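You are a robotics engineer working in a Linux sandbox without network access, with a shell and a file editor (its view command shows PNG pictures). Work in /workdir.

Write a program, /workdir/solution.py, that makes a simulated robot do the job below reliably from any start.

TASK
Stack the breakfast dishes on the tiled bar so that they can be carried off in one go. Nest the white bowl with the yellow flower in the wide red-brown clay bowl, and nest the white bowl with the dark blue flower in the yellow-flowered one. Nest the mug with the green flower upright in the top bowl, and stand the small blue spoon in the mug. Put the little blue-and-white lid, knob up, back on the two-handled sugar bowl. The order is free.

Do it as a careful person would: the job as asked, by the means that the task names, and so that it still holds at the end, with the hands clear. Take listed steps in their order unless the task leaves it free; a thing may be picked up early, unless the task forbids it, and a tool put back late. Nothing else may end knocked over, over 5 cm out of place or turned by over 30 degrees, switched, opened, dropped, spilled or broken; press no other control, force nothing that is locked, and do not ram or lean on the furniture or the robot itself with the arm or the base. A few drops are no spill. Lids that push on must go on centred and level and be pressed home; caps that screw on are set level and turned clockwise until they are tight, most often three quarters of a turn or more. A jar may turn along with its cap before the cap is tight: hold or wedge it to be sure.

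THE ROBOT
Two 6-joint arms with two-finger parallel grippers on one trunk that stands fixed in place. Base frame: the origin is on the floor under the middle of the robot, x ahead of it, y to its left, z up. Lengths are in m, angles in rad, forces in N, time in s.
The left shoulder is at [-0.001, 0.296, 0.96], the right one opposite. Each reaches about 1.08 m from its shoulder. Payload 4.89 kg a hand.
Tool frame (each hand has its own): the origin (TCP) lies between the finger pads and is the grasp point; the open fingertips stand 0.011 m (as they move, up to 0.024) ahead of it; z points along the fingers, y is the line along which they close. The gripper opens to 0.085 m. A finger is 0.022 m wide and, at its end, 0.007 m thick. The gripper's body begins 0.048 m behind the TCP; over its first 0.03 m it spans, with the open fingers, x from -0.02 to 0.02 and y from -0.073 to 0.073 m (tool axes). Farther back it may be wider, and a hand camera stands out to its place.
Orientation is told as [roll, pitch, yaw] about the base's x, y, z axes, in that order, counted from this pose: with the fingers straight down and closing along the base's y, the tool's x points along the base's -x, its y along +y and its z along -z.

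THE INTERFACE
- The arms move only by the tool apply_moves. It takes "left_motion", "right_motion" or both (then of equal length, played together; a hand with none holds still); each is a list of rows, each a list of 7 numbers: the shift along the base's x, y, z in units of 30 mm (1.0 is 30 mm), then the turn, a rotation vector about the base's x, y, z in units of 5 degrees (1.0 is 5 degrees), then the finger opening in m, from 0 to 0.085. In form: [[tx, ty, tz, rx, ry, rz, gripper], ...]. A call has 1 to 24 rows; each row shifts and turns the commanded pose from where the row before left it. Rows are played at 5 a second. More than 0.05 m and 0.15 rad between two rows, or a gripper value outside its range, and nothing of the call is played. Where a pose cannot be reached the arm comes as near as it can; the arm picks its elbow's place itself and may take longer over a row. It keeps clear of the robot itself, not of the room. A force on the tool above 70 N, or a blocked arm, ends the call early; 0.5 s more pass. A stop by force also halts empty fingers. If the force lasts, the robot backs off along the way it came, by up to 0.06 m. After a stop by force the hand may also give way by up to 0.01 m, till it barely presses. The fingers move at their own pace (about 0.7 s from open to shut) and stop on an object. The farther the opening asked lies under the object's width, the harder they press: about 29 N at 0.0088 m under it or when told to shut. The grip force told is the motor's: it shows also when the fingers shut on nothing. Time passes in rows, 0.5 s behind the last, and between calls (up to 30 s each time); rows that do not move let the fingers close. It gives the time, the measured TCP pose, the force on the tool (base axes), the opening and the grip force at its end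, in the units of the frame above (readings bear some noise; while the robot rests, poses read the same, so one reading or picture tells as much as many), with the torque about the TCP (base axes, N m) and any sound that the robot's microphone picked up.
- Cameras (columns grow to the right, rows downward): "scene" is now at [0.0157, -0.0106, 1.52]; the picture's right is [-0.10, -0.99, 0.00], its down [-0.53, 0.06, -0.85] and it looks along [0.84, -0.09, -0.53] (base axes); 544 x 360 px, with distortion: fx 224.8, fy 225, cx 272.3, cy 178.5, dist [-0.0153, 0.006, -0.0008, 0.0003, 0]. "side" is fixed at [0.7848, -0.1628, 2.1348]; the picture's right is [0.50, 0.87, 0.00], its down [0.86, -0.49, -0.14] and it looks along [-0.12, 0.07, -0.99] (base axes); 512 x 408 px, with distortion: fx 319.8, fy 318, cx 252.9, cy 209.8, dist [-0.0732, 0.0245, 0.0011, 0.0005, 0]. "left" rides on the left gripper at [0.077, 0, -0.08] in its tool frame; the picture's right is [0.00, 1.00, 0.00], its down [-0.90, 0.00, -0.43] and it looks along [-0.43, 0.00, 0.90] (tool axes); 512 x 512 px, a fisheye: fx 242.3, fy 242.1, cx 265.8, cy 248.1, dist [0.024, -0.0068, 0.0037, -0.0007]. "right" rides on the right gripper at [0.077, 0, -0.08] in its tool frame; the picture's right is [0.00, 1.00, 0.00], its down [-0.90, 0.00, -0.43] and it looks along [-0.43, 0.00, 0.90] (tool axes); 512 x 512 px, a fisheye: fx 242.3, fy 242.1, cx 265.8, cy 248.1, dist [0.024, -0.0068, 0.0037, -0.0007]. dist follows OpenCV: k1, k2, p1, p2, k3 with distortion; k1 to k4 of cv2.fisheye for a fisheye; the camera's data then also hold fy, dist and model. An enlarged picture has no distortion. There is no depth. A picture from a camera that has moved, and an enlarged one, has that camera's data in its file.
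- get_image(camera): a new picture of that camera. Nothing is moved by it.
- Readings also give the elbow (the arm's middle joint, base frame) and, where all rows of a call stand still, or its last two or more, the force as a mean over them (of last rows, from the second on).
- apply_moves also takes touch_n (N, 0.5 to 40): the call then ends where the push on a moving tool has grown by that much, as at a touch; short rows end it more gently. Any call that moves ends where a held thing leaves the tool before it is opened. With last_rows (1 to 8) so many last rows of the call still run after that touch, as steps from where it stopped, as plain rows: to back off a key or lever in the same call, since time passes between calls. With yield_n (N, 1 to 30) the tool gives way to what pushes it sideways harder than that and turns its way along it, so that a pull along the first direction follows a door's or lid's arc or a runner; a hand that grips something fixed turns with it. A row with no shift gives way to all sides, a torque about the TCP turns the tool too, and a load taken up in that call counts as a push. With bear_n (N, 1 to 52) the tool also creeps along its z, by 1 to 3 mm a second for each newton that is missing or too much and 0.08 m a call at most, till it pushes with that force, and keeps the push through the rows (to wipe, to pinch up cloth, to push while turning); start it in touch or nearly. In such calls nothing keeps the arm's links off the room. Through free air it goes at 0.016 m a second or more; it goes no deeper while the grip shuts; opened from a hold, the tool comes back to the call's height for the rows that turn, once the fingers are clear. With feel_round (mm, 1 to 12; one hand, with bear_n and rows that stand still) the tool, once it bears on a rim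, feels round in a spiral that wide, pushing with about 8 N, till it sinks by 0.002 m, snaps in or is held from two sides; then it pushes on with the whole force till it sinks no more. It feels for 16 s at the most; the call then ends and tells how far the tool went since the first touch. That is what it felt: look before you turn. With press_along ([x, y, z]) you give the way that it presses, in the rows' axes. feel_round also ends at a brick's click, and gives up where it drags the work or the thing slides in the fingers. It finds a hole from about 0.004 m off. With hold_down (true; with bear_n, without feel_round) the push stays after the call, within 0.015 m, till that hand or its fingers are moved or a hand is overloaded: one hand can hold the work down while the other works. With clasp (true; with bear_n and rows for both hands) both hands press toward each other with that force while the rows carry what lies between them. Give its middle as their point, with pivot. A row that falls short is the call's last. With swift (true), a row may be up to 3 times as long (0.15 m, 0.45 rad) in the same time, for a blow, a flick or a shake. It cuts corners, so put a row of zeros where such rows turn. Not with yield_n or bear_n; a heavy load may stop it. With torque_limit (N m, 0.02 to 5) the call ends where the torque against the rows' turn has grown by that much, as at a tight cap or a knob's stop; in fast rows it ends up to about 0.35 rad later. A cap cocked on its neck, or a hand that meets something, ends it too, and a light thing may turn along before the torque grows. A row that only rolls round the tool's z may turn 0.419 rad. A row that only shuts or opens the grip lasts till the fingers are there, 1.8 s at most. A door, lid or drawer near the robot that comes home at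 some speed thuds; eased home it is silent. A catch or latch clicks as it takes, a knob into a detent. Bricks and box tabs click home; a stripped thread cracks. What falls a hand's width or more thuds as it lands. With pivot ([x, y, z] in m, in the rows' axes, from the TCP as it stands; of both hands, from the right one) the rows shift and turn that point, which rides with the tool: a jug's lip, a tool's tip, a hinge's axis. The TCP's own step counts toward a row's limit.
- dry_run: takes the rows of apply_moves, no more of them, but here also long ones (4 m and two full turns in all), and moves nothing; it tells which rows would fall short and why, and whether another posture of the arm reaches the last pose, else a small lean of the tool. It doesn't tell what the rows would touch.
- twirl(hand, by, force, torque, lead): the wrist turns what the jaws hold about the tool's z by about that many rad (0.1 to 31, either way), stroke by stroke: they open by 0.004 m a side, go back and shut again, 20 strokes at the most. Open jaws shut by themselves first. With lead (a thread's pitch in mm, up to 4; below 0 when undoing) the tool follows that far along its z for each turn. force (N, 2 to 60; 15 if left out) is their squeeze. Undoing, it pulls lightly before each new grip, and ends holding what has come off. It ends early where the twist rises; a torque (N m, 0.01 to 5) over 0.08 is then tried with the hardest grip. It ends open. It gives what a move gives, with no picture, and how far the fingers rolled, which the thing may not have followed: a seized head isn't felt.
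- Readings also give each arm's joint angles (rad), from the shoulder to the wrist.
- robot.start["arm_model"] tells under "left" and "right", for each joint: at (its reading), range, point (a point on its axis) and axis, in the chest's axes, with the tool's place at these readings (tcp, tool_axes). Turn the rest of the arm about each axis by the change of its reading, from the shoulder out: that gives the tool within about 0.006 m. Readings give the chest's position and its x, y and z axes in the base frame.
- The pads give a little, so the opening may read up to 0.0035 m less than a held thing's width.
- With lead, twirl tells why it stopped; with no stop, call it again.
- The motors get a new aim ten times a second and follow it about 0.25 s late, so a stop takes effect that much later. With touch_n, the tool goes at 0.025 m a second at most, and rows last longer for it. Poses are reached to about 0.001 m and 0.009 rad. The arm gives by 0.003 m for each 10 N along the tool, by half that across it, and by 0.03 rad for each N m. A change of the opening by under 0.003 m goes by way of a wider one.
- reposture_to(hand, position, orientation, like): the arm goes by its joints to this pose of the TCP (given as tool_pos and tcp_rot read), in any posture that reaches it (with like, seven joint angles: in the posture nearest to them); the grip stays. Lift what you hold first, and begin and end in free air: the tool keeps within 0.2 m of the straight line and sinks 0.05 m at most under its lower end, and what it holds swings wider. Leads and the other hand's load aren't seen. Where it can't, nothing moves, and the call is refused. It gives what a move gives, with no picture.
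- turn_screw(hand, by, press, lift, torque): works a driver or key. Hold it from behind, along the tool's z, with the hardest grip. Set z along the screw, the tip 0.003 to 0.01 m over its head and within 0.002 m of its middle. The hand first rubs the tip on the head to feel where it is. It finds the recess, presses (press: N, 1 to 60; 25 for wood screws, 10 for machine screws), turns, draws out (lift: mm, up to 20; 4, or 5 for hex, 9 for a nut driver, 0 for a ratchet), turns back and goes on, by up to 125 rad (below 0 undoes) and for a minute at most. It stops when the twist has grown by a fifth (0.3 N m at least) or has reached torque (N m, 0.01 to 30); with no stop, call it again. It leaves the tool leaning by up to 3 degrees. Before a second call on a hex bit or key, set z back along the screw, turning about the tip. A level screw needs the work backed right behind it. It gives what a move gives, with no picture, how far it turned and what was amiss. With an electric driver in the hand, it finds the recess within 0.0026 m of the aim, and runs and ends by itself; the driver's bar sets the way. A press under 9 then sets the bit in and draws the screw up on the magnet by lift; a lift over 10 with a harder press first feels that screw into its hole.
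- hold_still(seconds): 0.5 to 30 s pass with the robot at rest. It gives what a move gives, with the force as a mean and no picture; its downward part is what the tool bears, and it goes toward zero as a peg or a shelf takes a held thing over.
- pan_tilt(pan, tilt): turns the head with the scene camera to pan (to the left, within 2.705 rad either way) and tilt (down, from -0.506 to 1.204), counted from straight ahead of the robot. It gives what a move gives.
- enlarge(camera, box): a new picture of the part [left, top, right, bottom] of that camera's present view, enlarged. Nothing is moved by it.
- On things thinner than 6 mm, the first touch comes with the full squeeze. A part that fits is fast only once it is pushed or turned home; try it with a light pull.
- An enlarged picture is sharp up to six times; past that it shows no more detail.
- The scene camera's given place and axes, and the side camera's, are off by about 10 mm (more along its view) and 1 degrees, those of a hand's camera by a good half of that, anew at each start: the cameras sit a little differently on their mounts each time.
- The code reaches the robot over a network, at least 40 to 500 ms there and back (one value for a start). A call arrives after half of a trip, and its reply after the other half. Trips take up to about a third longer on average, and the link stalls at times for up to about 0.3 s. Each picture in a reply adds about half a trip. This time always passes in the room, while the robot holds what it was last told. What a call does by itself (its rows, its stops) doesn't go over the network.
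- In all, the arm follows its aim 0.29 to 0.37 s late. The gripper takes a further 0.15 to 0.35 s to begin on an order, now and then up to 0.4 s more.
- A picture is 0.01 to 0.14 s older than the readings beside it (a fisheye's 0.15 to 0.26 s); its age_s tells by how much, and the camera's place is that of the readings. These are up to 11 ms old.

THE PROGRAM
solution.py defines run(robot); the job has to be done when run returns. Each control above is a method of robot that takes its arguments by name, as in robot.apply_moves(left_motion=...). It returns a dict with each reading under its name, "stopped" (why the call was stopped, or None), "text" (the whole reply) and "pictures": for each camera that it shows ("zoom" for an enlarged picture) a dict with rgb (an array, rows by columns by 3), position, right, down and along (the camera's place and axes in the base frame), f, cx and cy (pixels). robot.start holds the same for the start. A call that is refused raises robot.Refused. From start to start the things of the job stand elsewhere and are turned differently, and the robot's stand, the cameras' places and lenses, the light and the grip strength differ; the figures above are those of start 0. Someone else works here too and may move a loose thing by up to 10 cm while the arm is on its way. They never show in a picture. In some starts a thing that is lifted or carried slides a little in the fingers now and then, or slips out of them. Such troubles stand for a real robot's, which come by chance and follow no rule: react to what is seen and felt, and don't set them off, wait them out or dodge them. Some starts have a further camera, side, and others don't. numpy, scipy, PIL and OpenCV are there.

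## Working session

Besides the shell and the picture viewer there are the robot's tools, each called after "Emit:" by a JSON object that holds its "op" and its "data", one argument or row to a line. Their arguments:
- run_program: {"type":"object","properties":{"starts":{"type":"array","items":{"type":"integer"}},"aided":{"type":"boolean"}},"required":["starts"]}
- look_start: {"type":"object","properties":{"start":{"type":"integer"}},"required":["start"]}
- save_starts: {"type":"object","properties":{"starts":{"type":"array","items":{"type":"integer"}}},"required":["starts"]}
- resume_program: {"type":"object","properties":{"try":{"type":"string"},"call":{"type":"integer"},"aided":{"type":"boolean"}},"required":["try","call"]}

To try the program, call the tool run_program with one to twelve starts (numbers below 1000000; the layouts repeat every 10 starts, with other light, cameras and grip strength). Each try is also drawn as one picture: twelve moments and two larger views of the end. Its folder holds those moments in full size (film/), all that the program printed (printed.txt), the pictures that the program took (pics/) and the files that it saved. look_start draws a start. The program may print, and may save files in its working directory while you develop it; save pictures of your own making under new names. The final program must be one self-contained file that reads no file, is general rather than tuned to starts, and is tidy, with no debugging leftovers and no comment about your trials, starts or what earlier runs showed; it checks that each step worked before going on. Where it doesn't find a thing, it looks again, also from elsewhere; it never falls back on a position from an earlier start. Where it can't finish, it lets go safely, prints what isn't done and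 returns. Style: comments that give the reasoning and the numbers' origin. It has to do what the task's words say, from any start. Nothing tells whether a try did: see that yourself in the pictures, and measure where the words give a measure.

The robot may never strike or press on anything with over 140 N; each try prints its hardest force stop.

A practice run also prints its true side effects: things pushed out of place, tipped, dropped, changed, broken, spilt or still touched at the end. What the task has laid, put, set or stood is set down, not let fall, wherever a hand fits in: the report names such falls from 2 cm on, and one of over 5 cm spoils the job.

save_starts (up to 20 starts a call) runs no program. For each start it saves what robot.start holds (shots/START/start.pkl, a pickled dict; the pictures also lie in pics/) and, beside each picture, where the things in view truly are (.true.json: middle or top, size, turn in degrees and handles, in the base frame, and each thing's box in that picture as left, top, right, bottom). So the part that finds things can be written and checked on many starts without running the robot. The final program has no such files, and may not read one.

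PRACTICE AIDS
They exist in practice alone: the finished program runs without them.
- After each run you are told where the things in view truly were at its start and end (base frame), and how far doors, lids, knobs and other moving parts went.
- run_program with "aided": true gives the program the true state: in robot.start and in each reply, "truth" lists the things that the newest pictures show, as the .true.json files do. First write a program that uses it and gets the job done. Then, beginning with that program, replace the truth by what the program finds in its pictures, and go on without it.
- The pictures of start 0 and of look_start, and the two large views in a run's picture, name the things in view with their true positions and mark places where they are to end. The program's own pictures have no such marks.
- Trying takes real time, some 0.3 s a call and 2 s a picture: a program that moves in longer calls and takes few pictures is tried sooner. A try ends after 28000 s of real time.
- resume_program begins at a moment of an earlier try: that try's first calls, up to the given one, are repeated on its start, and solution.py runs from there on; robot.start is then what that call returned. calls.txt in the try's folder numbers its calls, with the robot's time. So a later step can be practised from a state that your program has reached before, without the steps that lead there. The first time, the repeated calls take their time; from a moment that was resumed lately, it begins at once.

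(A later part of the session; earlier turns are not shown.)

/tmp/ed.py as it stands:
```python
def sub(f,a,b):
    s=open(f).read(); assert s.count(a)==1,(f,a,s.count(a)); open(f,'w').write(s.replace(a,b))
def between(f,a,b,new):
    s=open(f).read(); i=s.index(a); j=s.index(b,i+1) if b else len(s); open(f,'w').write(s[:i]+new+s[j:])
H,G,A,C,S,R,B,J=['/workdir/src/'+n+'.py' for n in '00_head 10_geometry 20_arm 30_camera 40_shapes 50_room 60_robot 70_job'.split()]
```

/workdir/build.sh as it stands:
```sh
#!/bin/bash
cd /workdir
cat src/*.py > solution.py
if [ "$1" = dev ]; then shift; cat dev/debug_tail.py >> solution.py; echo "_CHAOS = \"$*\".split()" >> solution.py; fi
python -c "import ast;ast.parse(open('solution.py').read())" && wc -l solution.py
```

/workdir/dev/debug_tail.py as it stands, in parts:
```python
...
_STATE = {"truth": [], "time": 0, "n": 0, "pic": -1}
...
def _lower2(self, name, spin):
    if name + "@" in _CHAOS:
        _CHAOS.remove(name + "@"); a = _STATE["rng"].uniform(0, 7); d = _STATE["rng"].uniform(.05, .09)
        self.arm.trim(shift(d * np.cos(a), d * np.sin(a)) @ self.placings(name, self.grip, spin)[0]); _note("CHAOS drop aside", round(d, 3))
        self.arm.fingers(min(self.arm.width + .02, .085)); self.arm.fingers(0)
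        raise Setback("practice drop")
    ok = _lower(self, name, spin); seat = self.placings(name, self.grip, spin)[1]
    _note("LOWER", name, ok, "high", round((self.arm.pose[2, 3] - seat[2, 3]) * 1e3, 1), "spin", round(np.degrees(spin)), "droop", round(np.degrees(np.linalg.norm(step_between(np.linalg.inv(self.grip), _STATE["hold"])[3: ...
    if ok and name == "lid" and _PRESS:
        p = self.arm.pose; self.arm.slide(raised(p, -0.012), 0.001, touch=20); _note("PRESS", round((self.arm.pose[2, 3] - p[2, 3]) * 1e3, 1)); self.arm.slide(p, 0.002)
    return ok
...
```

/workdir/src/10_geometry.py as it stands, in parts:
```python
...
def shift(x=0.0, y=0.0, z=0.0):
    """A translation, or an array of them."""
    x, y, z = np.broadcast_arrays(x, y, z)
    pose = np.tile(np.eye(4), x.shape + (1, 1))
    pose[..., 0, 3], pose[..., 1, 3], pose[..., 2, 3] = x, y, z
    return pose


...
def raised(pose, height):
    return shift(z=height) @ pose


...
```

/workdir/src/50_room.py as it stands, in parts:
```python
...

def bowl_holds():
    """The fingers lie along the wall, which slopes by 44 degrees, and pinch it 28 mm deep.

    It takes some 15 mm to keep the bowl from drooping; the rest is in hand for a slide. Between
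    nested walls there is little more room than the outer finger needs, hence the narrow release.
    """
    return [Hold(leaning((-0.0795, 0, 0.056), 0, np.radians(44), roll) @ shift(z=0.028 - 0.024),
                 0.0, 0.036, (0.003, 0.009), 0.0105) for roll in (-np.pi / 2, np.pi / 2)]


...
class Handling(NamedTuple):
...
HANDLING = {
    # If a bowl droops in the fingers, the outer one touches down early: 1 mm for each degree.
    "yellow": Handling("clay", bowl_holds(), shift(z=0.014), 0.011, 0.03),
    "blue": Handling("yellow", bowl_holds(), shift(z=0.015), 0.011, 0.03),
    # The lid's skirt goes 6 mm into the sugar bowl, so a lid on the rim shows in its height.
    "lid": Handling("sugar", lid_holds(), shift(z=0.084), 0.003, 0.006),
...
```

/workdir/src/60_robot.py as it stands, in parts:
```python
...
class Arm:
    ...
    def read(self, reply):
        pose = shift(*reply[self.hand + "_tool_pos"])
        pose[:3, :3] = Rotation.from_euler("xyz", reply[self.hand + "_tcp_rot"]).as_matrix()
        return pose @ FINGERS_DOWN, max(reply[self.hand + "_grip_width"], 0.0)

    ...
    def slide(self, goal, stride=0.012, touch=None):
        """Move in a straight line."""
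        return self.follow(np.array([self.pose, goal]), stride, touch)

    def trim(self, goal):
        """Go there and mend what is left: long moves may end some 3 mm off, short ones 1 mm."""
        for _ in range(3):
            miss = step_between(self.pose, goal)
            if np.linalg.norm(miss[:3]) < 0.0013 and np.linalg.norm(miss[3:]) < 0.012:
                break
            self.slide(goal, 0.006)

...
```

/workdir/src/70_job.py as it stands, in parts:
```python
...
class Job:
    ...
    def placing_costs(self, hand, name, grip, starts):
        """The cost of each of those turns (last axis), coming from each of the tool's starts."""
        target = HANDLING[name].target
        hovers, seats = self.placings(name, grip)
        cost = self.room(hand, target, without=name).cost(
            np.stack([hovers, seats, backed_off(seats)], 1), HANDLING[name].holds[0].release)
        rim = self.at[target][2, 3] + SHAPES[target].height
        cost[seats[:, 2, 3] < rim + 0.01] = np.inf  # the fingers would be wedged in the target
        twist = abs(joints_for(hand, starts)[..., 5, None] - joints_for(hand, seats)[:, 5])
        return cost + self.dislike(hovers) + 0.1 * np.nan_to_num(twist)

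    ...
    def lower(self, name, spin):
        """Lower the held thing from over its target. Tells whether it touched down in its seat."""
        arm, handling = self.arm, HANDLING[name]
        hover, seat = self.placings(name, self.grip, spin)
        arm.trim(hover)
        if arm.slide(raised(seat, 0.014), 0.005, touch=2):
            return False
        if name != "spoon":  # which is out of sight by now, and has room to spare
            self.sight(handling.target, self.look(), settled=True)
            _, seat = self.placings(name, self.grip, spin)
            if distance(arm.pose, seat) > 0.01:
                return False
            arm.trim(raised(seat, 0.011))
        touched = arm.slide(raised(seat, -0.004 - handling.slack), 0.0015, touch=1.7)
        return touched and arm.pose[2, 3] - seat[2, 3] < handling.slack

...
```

Emit:
{"op": "run_program", "data": {
  "starts": [123,125,115,72,59,126],
  "aided": true
}}

```text
start 123: the program ran to its end; ended at 225 s after 85 calls; force stops 0; side effects: none; picture: runs/022_start123/film.png
truly, at the start (base frame, m): talavera bowl middle [0.625, -0.32, 0.969], turned -5.0 degrees; talavera bowl middle [1.04, -0.299, 0.969], turned 51.0 degrees; talavera mug middle [0.688, 0.18, 0.986], turned -45.0 degrees; enamel spoon middle [0.588, 0.431, 0.942], turned 176.0 degrees; talavera mug top [0.676, 0.192, 0.944], turned -45.0 degrees; sugar bowl lid middle [0.931, -0.096, 0.974], turned -102.0 degrees; sugar bowl middle [0.973, 0.194, 0.985], turned 167.0 degrees; clay bowl middle [0.664, -0.113, 0.965], turned -83.0 degrees
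truly, at the end (base frame, m): talavera bowl middle [0.663, -0.115, 0.983], turned 5.0 degrees; talavera bowl middle [0.663, -0.119, 0.998], turned 74.0 degrees; talavera mug middle [0.688, 0.18, 0.986], turned -45.0 degrees; enamel spoon middle [0.588, 0.431, 0.942], turned 176.0 degrees; talavera mug top [0.676, 0.192, 0.944], turned -45.0 degrees; sugar bowl lid middle [0.931, -0.096, 0.974], turned -102.0 degrees; sugar bowl middle [0.973, 0.194, 0.985], turned 167.0 degrees
Setback: the blue-flowered bowl needs another hold to reach its place.
Done: yellow-flowered bowl to clay bowl.
Done: blue-flowered bowl to yellow-flowered bowl.
Done: lid to sugar bowl.
Done: mug to blue-flowered bowl.
Done: spoon to mug.

start 125: the program ran to its end; ended at 198 s after 82 calls; force stops 0; side effects: none; picture: runs/022_start125/film.png
truly, at the start (base frame, m): talavera bowl middle [0.638, -0.335, 0.969], turned 97.0 degrees; talavera bowl middle [0.958, -0.366, 0.969], turned -159.0 degrees; talavera mug middle [0.447, 0.32, 0.986], turned -169.0 degrees; enamel spoon middle [0.632, 0.292, 0.942], turned -135.0 degrees; talavera mug top [0.464, 0.323, 0.944], turned -169.0 degrees; sugar bowl lid middle [0.851, -0.161, 0.974], turned 122.0 degrees; sugar bowl middle [0.936, 0.116, 0.985], turned -51.0 degrees; clay bowl middle [0.588, -0.115, 0.965], turned -105.0 degrees
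truly, at the end (base frame, m): talavera bowl middle [0.586, -0.115, 0.983], turned 117.0 degrees; talavera bowl middle [0.587, -0.114, 0.998], turned -161.0 degrees; talavera mug middle [0.447, 0.32, 0.986], turned -169.0 degrees; enamel spoon middle [0.632, 0.292, 0.942], turned -135.0 degrees; talavera mug top [0.464, 0.323, 0.944], turned -169.0 degrees; sugar bowl lid middle [0.851, -0.161, 0.974], turned 122.0 degrees; sugar bowl middle [0.936, 0.116, 0.985], turned -51.0 degrees
Setback: the blue-flowered bowl needs another hold to reach its place.
Done: yellow-flowered bowl to clay bowl.
Done: blue-flowered bowl to yellow-flowered bowl.
Done: lid to sugar bowl.
Done: mug to blue-flowered bowl.
Done: spoon to mug.

start 115: the program ran to its end; ended at 176 s after 68 calls; force stops 0; side effects: none; picture: runs/022_start115/film.png
truly, at the start (base frame, m): talavera bowl middle [0.638, -0.335, 0.969], turned 97.0 degrees; talavera bowl middle [0.958, -0.366, 0.969], turned -159.0 degrees; talavera mug middle [0.447, 0.32, 0.986], turned -169.0 degrees; enamel spoon middle [0.632, 0.292, 0.942], turned -136.0 degrees; talavera mug top [0.464, 0.323, 0.944], turned -169.0 degrees; sugar bowl lid middle [0.851, -0.161, 0.974], turned 122.0 degrees; sugar bowl middle [0.936, 0.116, 0.985], turned -51.0 degrees; clay bowl middle [0.588, -0.115, 0.965], turned -105.0 degrees
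truly, at the end (base frame, m): talavera bowl middle [0.586, -0.115, 0.983], turned 118.0 degrees; talavera bowl middle [0.584, -0.116, 0.998], turned -140.0 degrees; talavera mug middle [0.447, 0.32, 0.986], turned -169.0 degrees; enamel spoon middle [0.632, 0.292, 0.942], turned -136.0 degrees; talavera mug top [0.464, 0.323, 0.944], turned -169.0 degrees; sugar bowl lid middle [0.851, -0.161, 0.974], turned 122.0 degrees; sugar bowl middle [0.936, 0.116, 0.985], turned -51.0 degrees
Done: yellow-flowered bowl to clay bowl.
Done: blue-flowered bowl to yellow-flowered bowl.
Done: lid to sugar bowl.
Done: mug to blue-flowered bowl.
Done: spoon to mug.

start 72: the program ran to its end; ended at 200 s after 77 calls; force stops 0; side effects: none; picture: runs/022_start72/film.png
truly, at the start (base frame, m): talavera bowl middle [0.507, -0.23, 0.969], turned -59.0 degrees; talavera bowl middle [0.962, -0.083, 0.969], turned -95.0 degrees; talavera mug middle [0.464, 0.529, 0.986], turned 123.0 degrees; enamel spoon middle [0.507, 0.696, 0.942], turned 114.0 degrees; talavera mug top [0.473, 0.514, 0.944], turned 123.0 degrees; sugar bowl lid middle [0.733, 0.017, 0.974], turned 123.0 degrees; sugar bowl middle [0.973, 0.247, 0.985], turned 85.0 degrees; clay bowl middle [0.464, 0.099, 0.965], turned 0.0 degrees
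truly, at the end (base frame, m): talavera bowl middle [0.463, 0.097, 0.983], turned -59.0 degrees; talavera bowl middle [0.46, 0.097, 0.998], turned -65.0 degrees; talavera mug middle [0.464, 0.529, 0.986], turned 123.0 degrees; enamel spoon middle [0.507, 0.696, 0.942], turned 114.0 degrees; talavera mug top [0.473, 0.514, 0.944], turned 123.0 degrees; sugar bowl lid middle [0.733, 0.017, 0.974], turned 123.0 degrees; sugar bowl middle [0.973, 0.247, 0.985], turned 85.0 degrees
Looking round for the yellow-flowered bowl.
Done: yellow-flowered bowl to clay bowl.
Done: blue-flowered bowl to yellow-flowered bowl.
Done: lid to sugar bowl.
Done: mug to blue-flowered bowl.
Done: spoon to mug.

start 59: the program ran to its end; ended at 186 s after 68 calls; force stops 0; side effects: none; picture: runs/022_start59/film.png
truly, at the start (base frame, m): talavera bowl middle [0.5, -0.34, 0.969], turned 75.0 degrees; talavera bowl middle [0.965, -0.309, 0.969], turned -40.0 degrees; talavera mug middle [0.541, 0.131, 0.986], turned -94.0 degrees; enamel spoon middle [0.415, 0.508, 0.942], turned -55.0 degrees; talavera mug top [0.542, 0.148, 0.944], turned -94.0 degrees; sugar bowl lid middle [0.833, -0.103, 0.974], turned 106.0 degrees; sugar bowl middle [0.816, 0.162, 0.985], turned 40.0 degrees; clay bowl middle [0.464, -0.113, 0.965], turned -88.0 degrees; ceramic elephant middle [0.726, 0.453, 1.041], turned -66.0 degrees
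truly, at the end (base frame, m): talavera bowl middle [0.464, -0.113, 0.983], turned 105.0 degrees; talavera bowl middle [0.464, -0.113, 0.998], turned -19.0 degrees; talavera mug middle [0.541, 0.131, 0.986], turned -94.0 degrees; enamel spoon middle [0.415, 0.508, 0.942], turned -55.0 degrees; talavera mug top [0.542, 0.148, 0.944], turned -94.0 degrees; sugar bowl lid middle [0.833, -0.103, 0.974], turned 106.0 degrees; sugar bowl middle [0.816, 0.162, 0.985], turned 40.0 degrees
Done: yellow-flowered bowl to clay bowl.
Done: blue-flowered bowl to yellow-flowered bowl.
Done: lid to sugar bowl.
Done: mug to blue-flowered bowl.
Done: spoon to mug.

start 126: the program ran to its end; ended at 262 s after 114 calls; force stops 0; side effects: none; picture: runs/022_start126/film.png
truly, at the start (base frame, m): talavera bowl middle [0.614, -0.274, 0.969], turned -98.0 degrees; talavera bowl middle [0.819, -0.217, 0.969], turned 13.0 degrees; talavera mug middle [0.473, 0.281, 0.986], turned 152.0 degrees; enamel spoon middle [0.63, 0.297, 0.942], turned -88.0 degrees; talavera mug top [0.488, 0.273, 0.944], turned 152.0 degrees; sugar bowl lid middle [0.827, -0.002, 0.974], turned 171.0 degrees; sugar bowl middle [0.97, 0.138, 0.985], turned 97.0 degrees; clay bowl middle [0.563, -0.023, 0.965], turned -4.0 degrees
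truly, at the end (base frame, m): talavera bowl middle [0.564, -0.025, 0.983], turned -80.0 degrees; talavera bowl middle [0.563, -0.027, 0.998], turned 3.0 degrees; talavera mug middle [0.473, 0.281, 0.986], turned 152.0 degrees; enamel spoon middle [0.63, 0.297, 0.942], turned -88.0 degrees; talavera mug top [0.488, 0.273, 0.944], turned 152.0 degrees; sugar bowl lid middle [0.827, -0.002, 0.974], turned 171.0 degrees; sugar bowl middle [0.97, 0.138, 0.985], turned 97.0 degrees
The blue-flowered bowl did not touch down in its seat.
The blue-flowered bowl did not touch down in its seat.
The blue-flowered bowl did not touch down in its seat.
The blue-flowered bowl did not touch down in its seat.
Setback: the blue-flowered bowl would not go into the yellow-flowered bowl.
Done: yellow-flowered bowl to clay bowl.
Done: blue-flowered bowl to yellow-flowered bowl.
Done: lid to sugar bowl.
Done: mug to blue-flowered bowl.
Done: spoon to mug.
```

```bash
cd /workdir && for s in 123 125 115 72 59 126; do echo == $s; grep "LOWER\|SEATED" runs/022_start$s/trace.txt; done; grep -A60 "HOLD blue" runs/022_start126/trace.txt | head -50 | cut -c1-190; echo; grep -A22 -m1 "HOLD blue" runs/022_start123/trace.txt | cut -c1-170
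```

```text
== 123
[ 45 137.8] LOWER yellow True high 0.4 spin 10 droop 2.2
[ 49 144.6] SEATED yellow True [-0.8 -0.6  0.4] 0.3
[ 79 209.5] LOWER blue True high 9.7 spin 20 droop 6.8
[ 83 216.3] SEATED yellow True [-0.7 -0.9  0.4] 0.3
[ 83 216.3] SEATED blue True [-1.7 -4.9  0.2] 0.3
== 125
[ 45 125.0] LOWER yellow True high 0.9 spin 20 droop 6.9
[ 49 131.2] SEATED yellow True [-1.7  0.5  0.4] 0.2
[ 76 184.3] LOWER blue True high 8.5 spin 0 droop 1.9
[ 80 190.5] SEATED yellow True [-2.7  0.6  0.4] 0.2
[ 80 190.5] SEATED blue True [-0.4 -0.8  0.5] 0.7
== 115
[ 44 127.8] LOWER yellow True high 1.2 spin 20 droop 6.9
[ 48 134.0] SEATED yellow True [-1.2 -0.5  0.9] 0.3
[ 63 164.5] LOWER blue True high 10.1 spin 20 droop 5.9
[ 67 170.9] SEATED yellow True [-2.7 -0.4  0.9] 0.3
[ 67 170.9] SEATED blue True [-3.1  0.2  0.4] 0.7
== 72
[ 50 143.9] LOWER yellow True high 0.5 spin 0 droop 3.1
[ 54 150.5] SEATED yellow True [ 0.6 -0.9  1. ] 0.3
[ 72 188.3] LOWER blue True high 9.9 spin 30 droop 2.2
[ 76 194.8] SEATED yellow True [-0.8 -0.9  1. ] 0.3
[ 76 194.8] SEATED blue True [-4.1 -1.9  0.9] 0.8
== 59
[ 43 132.3] LOWER yellow True high 1.4 spin 30 droop 2.0
[ 47 139.1] SEATED yellow True [-0.2  0.1  0.3] 0.3
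[ 63 173.7] LOWER blue True high 8.3 spin 20 droop 5.6
[ 67 180.4] SEATED yellow True [-1.   0.9  0.3] 0.3
[ 67 180.4] SEATED blue True [-1.4 -0.3  0.8] 0.4
== 126
[ 45 124.4] LOWER yellow True high 0.1 spin 20 droop 5.4
[ 49 130.4] SEATED yellow True [ 1.7 -2.   0.9] 0.1
[ 64 157.0] LOWER blue False high 11.9 spin 20 droop 3.4
[ 72 173.9] LOWER blue False high 12.0 spin 290 droop 3.4
[ 80 189.1] LOWER blue False high 11.3 spin 240 droop 3.4
[ 88 205.9] LOWER blue False high 11.3 spin 330 droop 3.6
[109 250.2] LOWER blue True high 9.6 spin 350 droop 3.8
[113 256.2] SEATED yellow True [ 0.6 -1.6  0.9] 0.1
[113 256.2] SEATED blue True [-3.1 -2.1  0.9] 0.6
[ 49 130.4] HOLD blue right lean 44 rel 44 az -80 handle 150 joints [-0.2  0.8  0.9  1.3  0.9 -0.5]
[ 50 134.1] right 13 rows  [0.841, -0.341, 1.0437] F [0.41, 0.0, -0.26] T [0.01, 0.02, 0.01] w 0.0362 0.0  
[ 51 134.1]   fit sight blue 0.84 at [ 0.8185 -0.2171  0.94  ] tilt 0.0 ERR [-0.5 -0.1  0. ] truetilt 0
[ 52 136.7] right 8 rows  [0.8369, -0.3188, 1.0219] F [0.24, 0.18, -0.09] T [-0.03, 0.03, -0.01] w 0.0362 0.0  
[ 53 139.4] right 10 rows 2.5 [0.8319, -0.2934, 0.9935] F [-0.16, -0.22, -0.16] T [0.0, -0.01, 0.0] w 0.0362 0.1  
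[ 54 139.4]   fit sight blue 0.84 at [ 0.8184 -0.2161  0.94  ] tilt 0.0 ERR [-0.6  0.9  0. ] truetilt 0
[ 55 141.0] right 3 rows  [0.8317, -0.2918, 0.9936] F [0.19, 0.26, 0.21] T [-0.03, -0.03, 0.02] w 0.0362 0.1  
[ 56 143.1] right 3 rows  [0.8318, -0.2917, 0.9939] F [0.39, 0.7, 0.95] T [0.05, 0.1, -0.02] w 0.0057 34.7  
[ 57 145.3] right 7 rows  [0.8312, -0.2927, 1.0276] F [-0.01, 0.11, -2.76] T [-0.22, -0.05, 0.0] w 0.0057 35.5  
[ 58 145.3]   fit look blue 0.93 at [ 0.8164 -0.2175  0.9744] tilt 2.3 ERR [-0.7  1.2  0.4] truetilt 2
[ 59 149.6] right 16 rows  [0.6023, -0.0913, 1.1041] F [0.21, -0.15, -3.35] T [-0.18, -0.14, 0.0] w 0.0057 34.7  
[ 60 149.6]   fit look blue 0.93 at [ 0.5642 -0.0248  1.0505] tilt 0.6 ERR [-1.2  1.1  0.5] truetilt 1
[ 60 149.6]   fit sight yellow 0.83 at [ 0.5639 -0.0256  0.9549] tilt 0.1 ERR [-1.1 -0.5  0.9] truetilt 0
[ 61 154.0] right 16 rows 2 [0.6039, -0.0924, 1.0357] F [0.0, -0.01, -2.97] T [-0.2, -0.14, 0.0] w 0.0057 34.6  
[ 62 154.0]   fit look blue 0.93 at [ 0.5648 -0.026   0.9822] tilt 0.3 ERR [-1.1  1.1  0.2] truetilt 0
[ 62 154.0]   fit sight yellow 0.32 at [ 0.5653 -0.028   0.9549] tilt 0.1 ERR [ 0.2 -2.9  0.9] truetilt 0
[ 63 155.8] right 3 rows  [0.602, -0.0931, 1.035] F [0.4, -0.01, -1.69] T [-0.17, -0.12, 0.0] w 0.0057 34.3  
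[ 64 157.0] right 20 rows 1.7 [0.6019, -0.0929, 1.0351] F [-0.2, 0.0, -1.9] T [-0.2, -0.09, -0.02] w 0.0057 35.5 stopped in row 3 (right hand): the force on the tool changed by as much as wa
[ 64 157.0] LOWER blue False high 11.9 spin 20 droop 3.4
[ 64 157.0] PRINT The blue-flowered bowl did not touch down in its seat.
[ 65 159.9] right 11 rows  [0.6021, -0.0909, 1.1035] F [-0.26, 0.02, -2.81] T [-0.2, -0.14, -0.02] w 0.0057 34.8  
[ 66 165.3] right 23 rows  [0.4976, -0.064, 1.1028] F [-0.28, -0.33, -3.09] T [-0.09, 0.2, 0.01] w 0.0057 35.6  
[ 67 165.3]   fit look blue 0.92 at [ 0.5627 -0.0265  1.0488] tilt 0.7 ERR [ 0.  -0.3 -0.2] truetilt 0
[ 67 165.3]   fit sight yellow 0.86 at [ 0.5628 -0.0249  0.9549] tilt 0.1 ERR [-1.3 -0.8  0.9] truetilt 0
[ 68 167.1] right 3 rows  [0.4961, -0.0619, 1.1023] F [0.01, -0.1, -3.42] T [-0.13, 0.2, 0.03] w 0.0057 35.0  
[ 69 171.0] right 16 rows 2 [0.4977, -0.0629, 1.0373] F [0.21, 0.06, -2.9] T [-0.1, 0.19, -0.01] w 0.0057 34.7  
[ 70 171.0]   fit look blue 0.92 at [ 0.5639 -0.025   0.9843] tilt 0.4 ERR [0.8 0.  0.3] truetilt 0
[ 70 171.0]   fit sight yellow 0.11 at [ 0.5511 -0.0242  0.9548] tilt 0.1 ERR [-12.9  -0.1   0.8] truetilt 0
[ 71 172.8] right 3 rows  [0.497, -0.063, 1.0349] F [0.27, 0.17, -1.65] T [-0.1, 0.18, 0.0] w 0.0057 35.4  
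[ 72 173.9] right 20 rows 1.7 [0.4966, -0.0623, 1.0352] F [0.5, 1.1, -2.5] T [-0.09, 0.18, 0.0] w 0.0057 34.4 stopped in row 2 (right hand): the force on the tool changed by as much as was a
[ 72 173.9] LOWER blue False high 12.0 spin 290 droop 3.4
[ 72 173.9] PRINT The blue-flowered bowl did not touch down in its seat.
[ 73 176.8] right 11 rows  [0.4966, -0.062, 1.1021] F [-0.08, 0.05, -2.83] T [-0.16, 0.19, -0.02] w 0.0057 34.5  
[ 74 180.4] right 14 rows  [0.4918, 0.0009, 1.104] F [0.3, 0.16, -3.07] T [0.09, 0.23, 0.03] w 0.0057 35.2  
[ 75 180.4]   fit look blue 0.91 at [ 0.5627 -0.0263  1.0503] tilt 0.4 ERR [-0.2 -1.1  0.3] truetilt 0
[ 75 180.4]   fit sight yellow 0.86 at [ 0.5634 -0.0248  0.9549] tilt 0.1 ERR [-1.6  0.2  0.9] truetilt 0
[ 76 182.2] right 3 rows  [0.4915, 0.0023, 1.1033] F [-0.1, 0.1, -2.31] T [0.06, 0.24, 0.0] w 0.0057 34.9  
[ 77 186.1] right 16 rows 2 [0.493, 0.0025, 1.0376] F [-0.38, 0.15, -2.9] T [0.12, 0.18, -0.01] w 0.0057 35.2  
[ 78 186.1]   fit look blue 0.91 at [ 0.5636 -0.0252  0.9843] tilt 0.3 ERR [-0.5 -1.3  0.3] truetilt 0
[ 78 186.1]   fit sight yellow 0.11 at [ 0.5533 -0.0178  0.9548] tilt 0.1 ERR [-11.7   7.2   0.8] truetilt 0
[ 79 187.9] right 3 rows  [0.4928, 0.0026, 1.035] F [0.02, 0.14, -0.88] T [0.04, 0.22, 0.01] w 0.0057 35.3  
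[ 80 189.1] right 20 rows 1.7 [0.4925, 0.0026, 1.0348] F [1.0, -0.5, -1.7] T [0.09, 0.17, -0.02] w 0.0057 34.7 stopped in row 3 (right hand): the force on the tool changed by as much as was 
[ 80 189.1] LOWER blue False high 11.3 spin 240 droop 3.4
[ 80 189.1] PRINT The blue-flowered bowl did not touch down in its seat.
[ 81 192.1] right 11 rows  [0.4935, 0.0023, 1.1038] F [-0.31, -0.02, -3.15] T [0.08, 0.2, -0.01] w 0.0057 34.8  
[ 82 197.5] right 23 rows  [0.5368, -0.095, 1.1035] F [0.0, -0.19, -2.77] T [-0.21, 0.08, 0.0] w 0.0057 35.1  
[ 83 197.5]   fit look blue 0.93 at [ 0.5632 -0.0226  1.0501] tilt 0.7 ERR [0.  1.1 0.1] truetilt 0
[ 83 197.5]   fit sight yellow 0.86 at [ 0.5638 -0.0253  0.9549] tilt 0.1 ERR [-1.3 -0.2  0.9] truetilt 0
[ 84 199.3] right 3 rows  [0.5365, -0.0971, 1.1039] F [-0.05, -0.07, -2.87] T [-0.21, 0.07, -0.02] w 0.0057 34.6  
[ 85 203.2] right 16 rows 2 [0.5378, -0.0965, 1.0373] F [0.24, 0.18, -3.01] T [-0.17, 0.06, -0.01] w 0.0057 35.5  

[ 49 144.6] HOLD blue right lean 44 rel 44 az 180 handle 320 joints [-0.   0.8  1.2  2.8  1.6 -1.6]
[ 50 150.5] right 21 rows  [0.9153, -0.2965, 1.0445] F [-0.04, -0.08, -0.26] T [0.01, 0.02, 0.0] w 0.0358 0.0  
[ 51 150.5]   fit sight blue 0.83 at [ 1.0408 -0.2986  0.94  ] tilt 0.0 ERR [0.8 0.4 0. ] truetilt 0
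[ 52 153.7] right 8 rows  [0.9367, -0.3, 1.0227] F [0.16, -0.28, -0.09] T [0.0, 0.03, 0.01] w 0.0358 0.0  
[ 53 155.3] right 3 rows  [0.9364, -0.2993, 1.0208] F [-0.03, -0.01, -0.01] T [0.03, -0.04, 0.01] w 0.0358 0.2  
[ 54 158.3] right 10 rows 2.5 [0.9649, -0.2978, 0.9931] F [-0.13, 0.38, -0.18] T [-0.01, -0.04, -0.01] w 0.0358 0.1  
[ 55 158.3]   fit sight blue 0.85 at [ 1.0405 -0.2985  0.94  ] tilt 0.0 ERR [0.5 0.5 0. ] truetilt 0
[ 56 161.1] right 3 rows  [0.9647, -0.298, 0.9941] F [0.3, -0.16, 1.48] T [0.14, -0.13, -0.03] w 0.0045 21.3  
[ 57 163.5] right 7 rows  [0.9629, -0.299, 1.0273] F [0.07, 0.01, -2.86] T [-0.01, 0.25, -0.01] w 0.0045 21.8  
[ 58 163.5]   fit look blue 0.79 at [ 1.0372 -0.2954  0.9737] tilt 5.8 ERR [0.4 1.5 0.5] truetilt 6
[ 58 163.5] SETDOWN blue
[ 59 166.9] right 8 rows  [0.8138, -0.2619, 1.0236] F [-0.75, 0.03, -2.94] T [-0.04, 0.23, 0.03] w 0.0045 21.6  
[ 60 170.8] right 23 rows 2 [0.8151, -0.2615, 0.9927] F [0.6, 0.1, -1.9] T [-0.05, 0.15, -0.01] w 0.0045 21.3 stopped in row 15 (right hand): the force on the tool change
[ 61 172.8] right 5 rows  [0.817, -0.2608, 0.9947] F [0.1, -0.07, -0.05] T [-0.01, 0.0, -0.03] w 0.0109 0.1  
[ 62 175.4] right 8 rows  [0.8008, -0.2643, 1.0111] F [-0.49, 0.11, -0.14] T [-0.03, -0.03, -0.01] w 0.0109 0.1  
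[ 63 177.6] right 6 rows  [0.7682, -0.2701, 1.0448] F [-0.16, -0.25, 0.14] T [0.01, 0.02, 0.01] w 0.0109 0.0  
[ 63 177.6]   set at [ 0.887 -0.245  0.94 ]
[ 63 177.6] PRINT Setback: the blue-flowered bowl needs another hold to reach its place.
[ 63 177.6] HOLD blue right lean 44 rel 44 az -140 handle 320 joints [-0.2  0.6  1.5  2.5  0.9 -2.5]
[ 64 181.2] right 13 rows  [0.8068, -0.3426, 1.0424] F [0.2, 0.16, -0.32] T [0.01, -0.01, 0.03] w 0.0359 0.1  
[ 65 181.2]   fit sight blue 0.85 at [ 0.8905 -0.247   0.94  ] tilt 0.0 ERR [1.5 0.  0. ] truetilt 0
[ 66 184.5] right 8 rows  [0.8242, -0.3274, 1.0222] F [0.04, 0.25, -0.09] T [0.03, 0.0, -0.03] w 0.0359 0.1  
[ 67 187.7] right 11 rows 2.5 [0.8393, -0.3063, 0.9947] F [0.08, 0.07, 0.07] T [-0.03, -0.01, 0.02] w 0.0359 0.2  
```

```bash
cd /workdir && python - <<'E'
exec(open('/tmp/ed.py').read())
sub(R,'''def bowl_holds():
    """The fingers lie along the wall, which slopes by 44 degrees, and pinch it 28 mm deep.
''','''def bowl_holds(depth):
    """The fingers lie along the wall, which slopes by 44 degrees, and pinch it to that depth.
''')
sub(R,"shift(z=0.028 - 0.024)","shift(z=depth - 0.024)")
sub(R,'''    # If a bowl droops in the fingers, the outer one touches down early: 1 mm for each degree.
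    "yellow": Handling("clay", bowl_holds(), shift(z=0.014), 0.011, 0.03),
    "blue": Handling("yellow", bowl_holds(), shift(z=0.015), 0.011, 0.03),
''','''    "yellow": Handling("clay", bowl_holds(0.028), shift(z=0.014), 0.011, 0.03),
    # Bowl in like bowl, the outer finger touches down first, the sooner the deeper it reaches.
    "blue": Handling("yellow", bowl_holds(0.024), shift(z=0.015), 0.013, 0.03),
''')
sub(J,"cost[seats[:, 2, 3] < rim + 0.01] = np.inf  # the fingers would be wedged in the target","cost[seats[:, 2, 3] < rim + 0.006] = np.inf  # the fingers would be wedged in the target")
sub(J,"arm.slide(raised(seat, 0.014), 0.005, touch=2)","arm.slide(raised(seat, 0.016), 0.005, touch=2)")
sub(J,"arm.trim(raised(seat, 0.011))","arm.trim(raised(seat, 0.013))")
sub('/workdir/dev/debug_tail.py','''"spin", round(np.degrees(spin)), "droop"''','''"slid", round(1e3 * ((self.grip @ _STATE["hold"] @ shift(z=.018))[2, 3] - .018)), "droop"''')
E
./build.sh dev; cat > /tmp/low.sh <<'E'
for d in /workdir/runs/$1_*; do echo -n "$(basename $d): "; grep LOWER $d/trace.txt | sed 's/.*LOWER //; s/True //; s/high /h/; s/slid /s/; s/droop /d/' | tr '\n' '|'; echo; done
E
```

```text
1808 solution.py
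```

Emit:
{"op": "run_program", "data": {
  "starts": [127,128,129,130,131,132]
}}

```text
start 127: the program ran to its end; ended at 296 s after 135 calls; force stops 0; side effects: none; picture: runs/023_start127/film.png
truly, at the start (base frame, m): talavera bowl middle [0.614, -0.355, 0.969], turned -128.0 degrees; talavera bowl middle [0.907, -0.256, 0.969], turned -47.0 degrees; talavera mug middle [0.465, 0.274, 0.986], turned 98.0 degrees; enamel spoon middle [0.47, 0.499, 0.942], turned 42.0 degrees; talavera mug top [0.467, 0.257, 0.944], turned 98.0 degrees; sugar bowl lid middle [0.894, -0.052, 0.974], turned 11.0 degrees; sugar bowl middle [0.949, 0.131, 0.985], turned 173.0 degrees; clay bowl middle [0.514, -0.092, 0.965], turned 80.0 degrees
truly, at the end (base frame, m): talavera bowl middle [0.513, -0.092, 0.983], turned -97.0 degrees; talavera bowl middle [0.509, -0.093, 0.998], turned -29.0 degrees; talavera mug middle [0.516, -0.077, 1.031], turned 67.0 degrees; enamel spoon middle [0.503, -0.1, 1.046], turned 50.0 degrees; talavera mug top [0.509, -0.093, 0.989], turned 67.0 degrees; sugar bowl lid middle [0.949, 0.131, 1.058], turned 21.0 degrees; sugar bowl middle [0.949, 0.131, 0.985], turned 173.0 degrees
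Done: yellow-flowered bowl to clay bowl.
Done: blue-flowered bowl to yellow-flowered bowl.
Done: lid to sugar bowl.
Done: mug to blue-flowered bowl.
Done: spoon to mug.

start 128: the program ran to its end; ended at 316 s after 132 calls; force stops 0; side effects: none; picture: runs/023_start128/film.png
truly, at the start (base frame, m): talavera bowl middle [0.539, -0.295, 0.969], turned -12.0 degrees; talavera bowl middle [0.792, -0.294, 0.969], turned -16.0 degrees; talavera mug middle [0.426, 0.112, 0.986], turned 96.0 degrees; enamel spoon middle [0.553, 0.155, 0.942], turned -121.0 degrees; talavera mug top [0.428, 0.095, 0.944], turned 96.0 degrees; sugar bowl lid middle [0.679, -0.108, 0.974], turned 133.0 degrees; sugar bowl middle [0.962, 0.261, 0.985], turned 179.0 degrees; clay bowl middle [0.445, -0.089, 0.965], turned 91.0 degrees
truly, at the end (base frame, m): talavera bowl middle [0.446, -0.091, 0.983], turned -3.0 degrees; talavera bowl middle [0.445, -0.091, 0.998], turned 25.0 degrees; talavera mug middle [0.446, -0.074, 1.032], turned 86.0 degrees; enamel spoon middle [0.453, -0.098, 1.046], turned 143.0 degrees; talavera mug top [0.445, -0.09, 0.989], turned 86.0 degrees; sugar bowl lid middle [0.961, 0.26, 1.058], turned -157.0 degrees; sugar bowl middle [0.962, 0.261, 0.985], turned 179.0 degrees
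Done: yellow-flowered bowl to clay bowl.
Done: blue-flowered bowl to yellow-flowered bowl.
Done: lid to sugar bowl.
Done: mug to blue-flowered bowl.
Done: spoon to mug.

start 129: the program ran to its end; ended at 330 s after 147 calls; force stops 0; side effects: none; picture: runs/023_start129/film.png
truly, at the start (base frame, m): talavera bowl middle [0.5, -0.34, 0.969], turned 75.0 degrees; talavera bowl middle [0.965, -0.309, 0.969], turned -40.0 degrees; talavera mug middle [0.541, 0.131, 0.986], turned -94.0 degrees; enamel spoon middle [0.415, 0.508, 0.942], turned -55.0 degrees; talavera mug top [0.542, 0.148, 0.944], turned -94.0 degrees; sugar bowl lid middle [0.833, -0.103, 0.974], turned 106.0 degrees; sugar bowl middle [0.816, 0.162, 0.985], turned 40.0 degrees; clay bowl middle [0.464, -0.113, 0.965], turned -88.0 degrees
truly, at the end (base frame, m): talavera bowl middle [0.463, -0.113, 0.983], turned 47.0 degrees; talavera bowl middle [0.461, -0.114, 0.998], turned -20.0 degrees; talavera mug middle [0.452, -0.127, 1.032], turned -124.0 degrees; enamel spoon middle [0.469, -0.12, 1.046], turned 137.0 degrees; talavera mug top [0.462, -0.113, 0.99], turned -124.0 degrees; sugar bowl lid middle [0.816, 0.162, 1.058], turned 126.0 degrees; sugar bowl middle [0.816, 0.162, 0.985], turned 40.0 degrees
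Setback: stopped in row 12 (right hand): the held thing left the tool; the commanded pose is now the measured one.
Looking round for the yellow-flowered bowl.
Done: yellow-flowered bowl to clay bowl.
Done: blue-flowered bowl to yellow-flowered bowl.
Done: lid to sugar bowl.
Done: mug to blue-flowered bowl.
Done: spoon to mug.

start 130: the program ran to its end; ended at 291 s after 128 calls; force stops 0; side effects: none; picture: runs/023_start130/film.png
truly, at the start (base frame, m): talavera bowl middle [0.583, -0.306, 0.969], turned 35.0 degrees; talavera bowl middle [0.972, -0.276, 0.969], turned -37.0 degrees; talavera mug middle [0.47, 0.207, 0.986], turned -172.0 degrees; enamel spoon middle [0.664, 0.338, 0.942], turned -129.0 degrees; talavera mug top [0.487, 0.209, 0.944], turned -172.0 degrees; sugar bowl lid middle [0.94, -0.026, 0.974], turned -15.0 degrees; sugar bowl middle [0.922, 0.153, 0.985], turned -34.0 degrees; clay bowl middle [0.598, -0.053, 0.965], turned 18.0 degrees
truly, at the end (base frame, m): talavera bowl middle [0.597, -0.052, 0.983], turned 55.0 degrees; talavera bowl middle [0.601, -0.051, 0.998], turned -16.0 degrees; talavera mug middle [0.584, -0.048, 1.031], turned 169.0 degrees; enamel spoon middle [0.609, -0.056, 1.046], turned 151.0 degrees; talavera mug top [0.601, -0.051, 0.989], turned 169.0 degrees; sugar bowl lid middle [0.922, 0.154, 1.058], turned -5.0 degrees; sugar bowl middle [0.922, 0.153, 0.985], turned -34.0 degrees
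Done: yellow-flowered bowl to clay bowl.
Done: blue-flowered bowl to yellow-flowered bowl.
Done: lid to sugar bowl.
Done: mug to blue-flowered bowl.
Done: spoon to mug.

start 131: the program ran to its end; ended at 340 s after 127 calls; force stops 0; side effects: none; picture: runs/023_start131/film.png
truly, at the start (base frame, m): talavera bowl middle [0.514, -0.31, 0.969], turned 178.0 degrees; talavera bowl middle [0.923, -0.308, 0.969], turned -117.0 degrees; talavera mug middle [0.659, 0.198, 0.986], turned 26.0 degrees; enamel spoon middle [0.552, 0.242, 0.942], turned 83.0 degrees; talavera mug top [0.643, 0.19, 0.944], turned 26.0 degrees; sugar bowl lid middle [0.905, -0.069, 0.974], turned -66.0 degrees; sugar bowl middle [0.994, 0.22, 0.985], turned 90.0 degrees; clay bowl middle [0.543, -0.029, 0.965], turned 17.0 degrees
truly, at the end (base frame, m): talavera bowl middle [0.541, -0.029, 0.983], turned -162.0 degrees; talavera bowl middle [0.542, -0.028, 0.998], turned -86.0 degrees; talavera mug middle [0.559, -0.026, 1.031], turned 6.0 degrees; enamel spoon middle [0.55, -0.035, 1.045], turned 129.0 degrees; talavera mug top [0.542, -0.027, 0.989], turned 6.0 degrees; sugar bowl lid middle [0.993, 0.221, 1.058], turned -46.0 degrees; sugar bowl middle [0.994, 0.22, 0.985], turned 90.0 degrees
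Done: yellow-flowered bowl to clay bowl.
Done: blue-flowered bowl to yellow-flowered bowl.
Done: lid to sugar bowl.
Done: mug to blue-flowered bowl.
Done: spoon to mug.

start 132: the program ran to its end; ended at 297 s after 128 calls; force stops 0; side effects: none; picture: runs/023_start132/film.png
truly, at the start (base frame, m): talavera bowl middle [0.507, -0.23, 0.969], turned -59.0 degrees; talavera bowl middle [0.962, -0.083, 0.969], turned -95.0 degrees; talavera mug middle [0.464, 0.529, 0.986], turned 123.0 degrees; enamel spoon middle [0.507, 0.696, 0.942], turned 114.0 degrees; talavera mug top [0.473, 0.514, 0.944], turned 123.0 degrees; sugar bowl lid middle [0.733, 0.017, 0.974], turned 123.0 degrees; sugar bowl middle [0.973, 0.247, 0.985], turned 85.0 degrees; clay bowl middle [0.464, 0.099, 0.965], turned 0.0 degrees; ceramic elephant middle [0.726, 0.628, 1.041], turned -66.0 degrees; silk orchid middle [0.712, 0.905, 1.267], turned -90.0 degrees
truly, at the end (base frame, m): talavera bowl middle [0.463, 0.098, 0.983], turned -59.0 degrees; talavera bowl middle [0.462, 0.096, 0.998], turned -65.0 degrees; talavera mug middle [0.467, 0.113, 1.031], turned 73.0 degrees; enamel spoon middle [0.46, 0.086, 1.046], turned 81.0 degrees; talavera mug top [0.462, 0.096, 0.989], turned 73.0 degrees; sugar bowl lid middle [0.974, 0.246, 1.058], turned 144.0 degrees; sugar bowl middle [0.973, 0.247, 0.985], turned 85.0 degrees
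Done: yellow-flowered bowl to clay bowl.
Done: blue-flowered bowl to yellow-flowered bowl.
Done: lid to sugar bowl.
Done: mug to blue-flowered bowl.
Done: spoon to mug.
```

```bash
bash /tmp/low.sh 023
```

```text
023_start127: yellow h2.5 s4 d0.3|blue h7.5 s2 d4.8|lid h-0.2 s-1 d5.2|mug h-0.2 s-1 d2.2|spoon h-5.4 s0 d1.2|
023_start128: yellow h-0.1 s0 d7.9|blue h8.1 s-1 d2.5|lid h0.2 s-1 d0.4|mug h0.3 s3 d2.6|spoon h-2.8 s0 d0.8|
023_start129: yellow h0.9 s1 d0.6|blue h7.6 s0 d5.5|lid h0.4 s0 d0.7|mug h-0.3 s-1 d2.1|spoon h-2.0 s-2 d3.2|
023_start130: yellow h0.8 s0 d5.8|blue h6.4 s4 d7.8|lid h0.1 s0 d0.5|mug h0.3 s0 d1.7|spoon h-4.5 s-1 d1.2|
023_start131: yellow h-0.1 s-1 d1.3|blue h6.9 s-1 d3.6|lid h0.2 s-1 d2.2|mug h5.5 s-5 d2.1|spoon h-6.7 s0 d0.8|
023_start132: yellow h0.6 s0 d2.6|blue h7.6 s0 d2.2|lid h0.3 s1 d0.3|mug h-1.2 s1 d3.6|spoon h-3.1 s-1 d0.2|
```

Emit:
{"op": "run_program", "data": {
  "starts": [133,134,135,136,137,138]
}}

```text
start 133: the program ran to its end; ended at 359 s after 170 calls; force stops 0; side effects: none; picture: runs/024_start133/film.png
truly, at the start (base frame, m): talavera bowl middle [0.625, -0.32, 0.969], turned -5.0 degrees; talavera bowl middle [1.04, -0.299, 0.969], turned 51.0 degrees; talavera mug middle [0.688, 0.18, 0.986], turned -45.0 degrees; enamel spoon middle [0.588, 0.431, 0.942], turned 176.0 degrees; talavera mug top [0.676, 0.192, 0.944], turned -45.0 degrees; sugar bowl lid middle [0.931, -0.096, 0.974], turned -102.0 degrees; sugar bowl middle [0.973, 0.194, 0.985], turned 167.0 degrees; clay bowl middle [0.664, -0.113, 0.965], turned -83.0 degrees
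truly, at the end (base frame, m): talavera bowl middle [0.664, -0.113, 0.983], turned 5.0 degrees; talavera bowl middle [0.663, -0.116, 0.998], turned 72.0 degrees; talavera mug middle [0.668, -0.132, 1.031], turned -72.0 degrees; enamel spoon middle [0.671, -0.119, 1.045], turned 150.0 degrees; talavera mug top [0.663, -0.116, 0.989], turned -72.0 degrees; sugar bowl lid middle [0.972, 0.195, 1.058], turned -43.0 degrees; sugar bowl middle [0.973, 0.194, 0.985], turned 167.0 degrees
Looking round for the spoon.
Setback: the spoon needs another hold to reach its place.
Done: yellow-flowered bowl to clay bowl.
Done: blue-flowered bowl to yellow-flowered bowl.
Done: lid to sugar bowl.
Done: mug to blue-flowered bowl.
Done: spoon to mug.

start 134: the program ran to its end; ended at 321 s after 139 calls; force stops 0; side effects: none; picture: runs/024_start134/film.png
truly, at the start (base frame, m): talavera bowl middle [0.533, -0.268, 0.969], turned -125.0 degrees; talavera bowl middle [0.839, -0.201, 0.969], turned 94.0 degrees; talavera mug middle [0.563, 0.283, 0.986], turned 35.0 degrees; enamel spoon middle [0.523, 0.51, 0.942], turned -76.0 degrees; talavera mug top [0.549, 0.273, 0.944], turned 35.0 degrees; sugar bowl lid middle [0.804, -0.005, 0.974], turned -98.0 degrees; sugar bowl middle [0.897, 0.159, 0.985], turned -142.0 degrees; clay bowl middle [0.506, -0.02, 0.965], turned -90.0 degrees
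truly, at the end (base frame, m): talavera bowl middle [0.505, -0.019, 0.983], turned -103.0 degrees; talavera bowl middle [0.504, -0.018, 0.998], turned 113.0 degrees; talavera mug middle [0.52, -0.016, 1.032], turned 6.0 degrees; enamel spoon middle [0.512, -0.024, 1.046], turned 159.0 degrees; talavera mug top [0.503, -0.017, 0.99], turned 6.0 degrees; sugar bowl lid middle [0.897, 0.159, 1.058], turned -88.0 degrees; sugar bowl middle [0.897, 0.159, 0.985], turned -142.0 degrees
Done: yellow-flowered bowl to clay bowl.
Done: blue-flowered bowl to yellow-flowered bowl.
Done: lid to sugar bowl.
Done: mug to blue-flowered bowl.
Done: spoon to mug.

start 135: the program ran to its end; ended at 322 s after 135 calls; force stops 0; side effects: none; picture: runs/024_start135/film.png
truly, at the start (base frame, m): talavera bowl middle [0.638, -0.335, 0.969], turned 97.0 degrees; talavera bowl middle [0.958, -0.366, 0.969], turned -159.0 degrees; talavera mug middle [0.447, 0.32, 0.986], turned -169.0 degrees; enamel spoon middle [0.632, 0.292, 0.942], turned -136.0 degrees; talavera mug top [0.464, 0.323, 0.944], turned -169.0 degrees; sugar bowl lid middle [0.851, -0.161, 0.974], turned 122.0 degrees; sugar bowl middle [0.936, 0.116, 0.985], turned -51.0 degrees; clay bowl middle [0.588, -0.115, 0.965], turned -105.0 degrees
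truly, at the end (base frame, m): talavera bowl middle [0.587, -0.117, 0.983], turned 118.0 degrees; talavera bowl middle [0.584, -0.118, 0.998], turned -139.0 degrees; talavera mug middle [0.57, -0.109, 1.032], turned 146.0 degrees; enamel spoon middle [0.593, -0.124, 1.045], turned 149.0 degrees; talavera mug top [0.583, -0.118, 0.989], turned 146.0 degrees; sugar bowl lid middle [0.936, 0.116, 1.058], turned 151.0 degrees; sugar bowl middle [0.936, 0.116, 0.985], turned -51.0 degrees
Looking round for the spoon.
Done: yellow-flowered bowl to clay bowl.
Done: blue-flowered bowl to yellow-flowered bowl.
Done: lid to sugar bowl.
Done: mug to blue-flowered bowl.
Done: spoon to mug.

start 136: the program ran to its end; ended at 291 s after 130 calls; force stops 0; side effects: none; picture: runs/024_start136/film.png
truly, at the start (base frame, m): talavera bowl middle [0.614, -0.274, 0.969], turned -98.0 degrees; talavera bowl middle [0.819, -0.217, 0.969], turned 13.0 degrees; talavera mug middle [0.473, 0.281, 0.986], turned 152.0 degrees; enamel spoon middle [0.63, 0.297, 0.942], turned -88.0 degrees; talavera mug top [0.488, 0.273, 0.944], turned 152.0 degrees; sugar bowl lid middle [0.827, -0.002, 0.974], turned 171.0 degrees; sugar bowl middle [0.97, 0.138, 0.985], turned 97.0 degrees; clay bowl middle [0.563, -0.023, 0.965], turned -4.0 degrees
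truly, at the end (base frame, m): talavera bowl middle [0.562, -0.025, 0.983], turned -77.0 degrees; talavera bowl middle [0.564, -0.028, 0.998], turned 34.0 degrees; talavera mug middle [0.554, -0.014, 1.031], turned 124.0 degrees; enamel spoon middle [0.573, -0.031, 1.046], turned 167.0 degrees; talavera mug top [0.565, -0.028, 0.989], turned 124.0 degrees; sugar bowl lid middle [0.97, 0.137, 1.058], turned -169.0 degrees; sugar bowl middle [0.97, 0.138, 0.985], turned 97.0 degrees
Done: yellow-flowered bowl to clay bowl.
Done: blue-flowered bowl to yellow-flowered bowl.
Done: lid to sugar bowl.
Done: mug to blue-flowered bowl.
Done: spoon to mug.

start 137: the program ran to its end; ended at 319 s after 128 calls; force stops 0; side effects: none; picture: runs/024_start137/film.png
truly, at the start (base frame, m): talavera bowl middle [0.614, -0.355, 0.969], turned -128.0 degrees; talavera bowl middle [0.907, -0.256, 0.969], turned -47.0 degrees; talavera mug middle [0.465, 0.274, 0.986], turned 98.0 degrees; enamel spoon middle [0.47, 0.499, 0.942], turned 42.0 degrees; talavera mug top [0.467, 0.257, 0.944], turned 98.0 degrees; sugar bowl lid middle [0.894, -0.052, 0.974], turned 11.0 degrees; sugar bowl middle [0.949, 0.131, 0.985], turned 173.0 degrees; clay bowl middle [0.514, -0.092, 0.965], turned 80.0 degrees
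truly, at the end (base frame, m): talavera bowl middle [0.513, -0.093, 0.983], turned -98.0 degrees; talavera bowl middle [0.511, -0.095, 0.998], turned -28.0 degrees; talavera mug middle [0.518, -0.079, 1.031], turned 68.0 degrees; enamel spoon middle [0.506, -0.103, 1.046], turned 50.0 degrees; talavera mug top [0.511, -0.095, 0.989], turned 68.0 degrees; sugar bowl lid middle [0.949, 0.131, 1.058], turned 21.0 degrees; sugar bowl middle [0.949, 0.131, 0.985], turned 173.0 degrees
Done: yellow-flowered bowl to clay bowl.
Done: blue-flowered bowl to yellow-flowered bowl.
Done: lid to sugar bowl.
Done: mug to blue-flowered bowl.
Done: spoon to mug.

start 138: the program ran to its end; ended at 364 s after 164 calls; force stops 0; side effects: none; picture: runs/024_start138/film.png
truly, at the start (base frame, m): talavera bowl middle [0.539, -0.295, 0.969], turned -12.0 degrees; talavera bowl middle [0.792, -0.294, 0.969], turned -16.0 degrees; talavera mug middle [0.426, 0.112, 0.986], turned 97.0 degrees; enamel spoon middle [0.553, 0.155, 0.942], turned -121.0 degrees; talavera mug top [0.428, 0.095, 0.944], turned 97.0 degrees; sugar bowl lid middle [0.679, -0.108, 0.974], turned 133.0 degrees; sugar bowl middle [0.962, 0.261, 0.985], turned 179.0 degrees; clay bowl middle [0.445, -0.089, 0.965], turned 91.0 degrees
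truly, at the end (base frame, m): talavera bowl middle [0.447, -0.093, 0.983], turned -3.0 degrees; talavera bowl middle [0.447, -0.094, 0.998], turned 24.0 degrees; talavera mug middle [0.451, -0.077, 1.031], turned 77.0 degrees; enamel spoon middle [0.455, -0.088, 1.045], turned -147.0 degrees; talavera mug top [0.447, -0.094, 0.989], turned 77.0 degrees; sugar bowl lid middle [0.962, 0.261, 1.058], turned 123.0 degrees; sugar bowl middle [0.962, 0.261, 0.985], turned 179.0 degrees
Setback: stopped in row 7 (left hand): the held thing left the tool; the commanded pose is now the measured one.
Looking round for the lid.
Setback: stopped in row 12 (left hand): the held thing left the tool; the commanded pose is now the measured one.
Looking round for the spoon.
Done: yellow-flowered bowl to clay bowl.
Done: blue-flowered bowl to yellow-flowered bowl.
Done: lid to sugar bowl.
Done: mug to blue-flowered bowl.
Done: spoon to mug.
```

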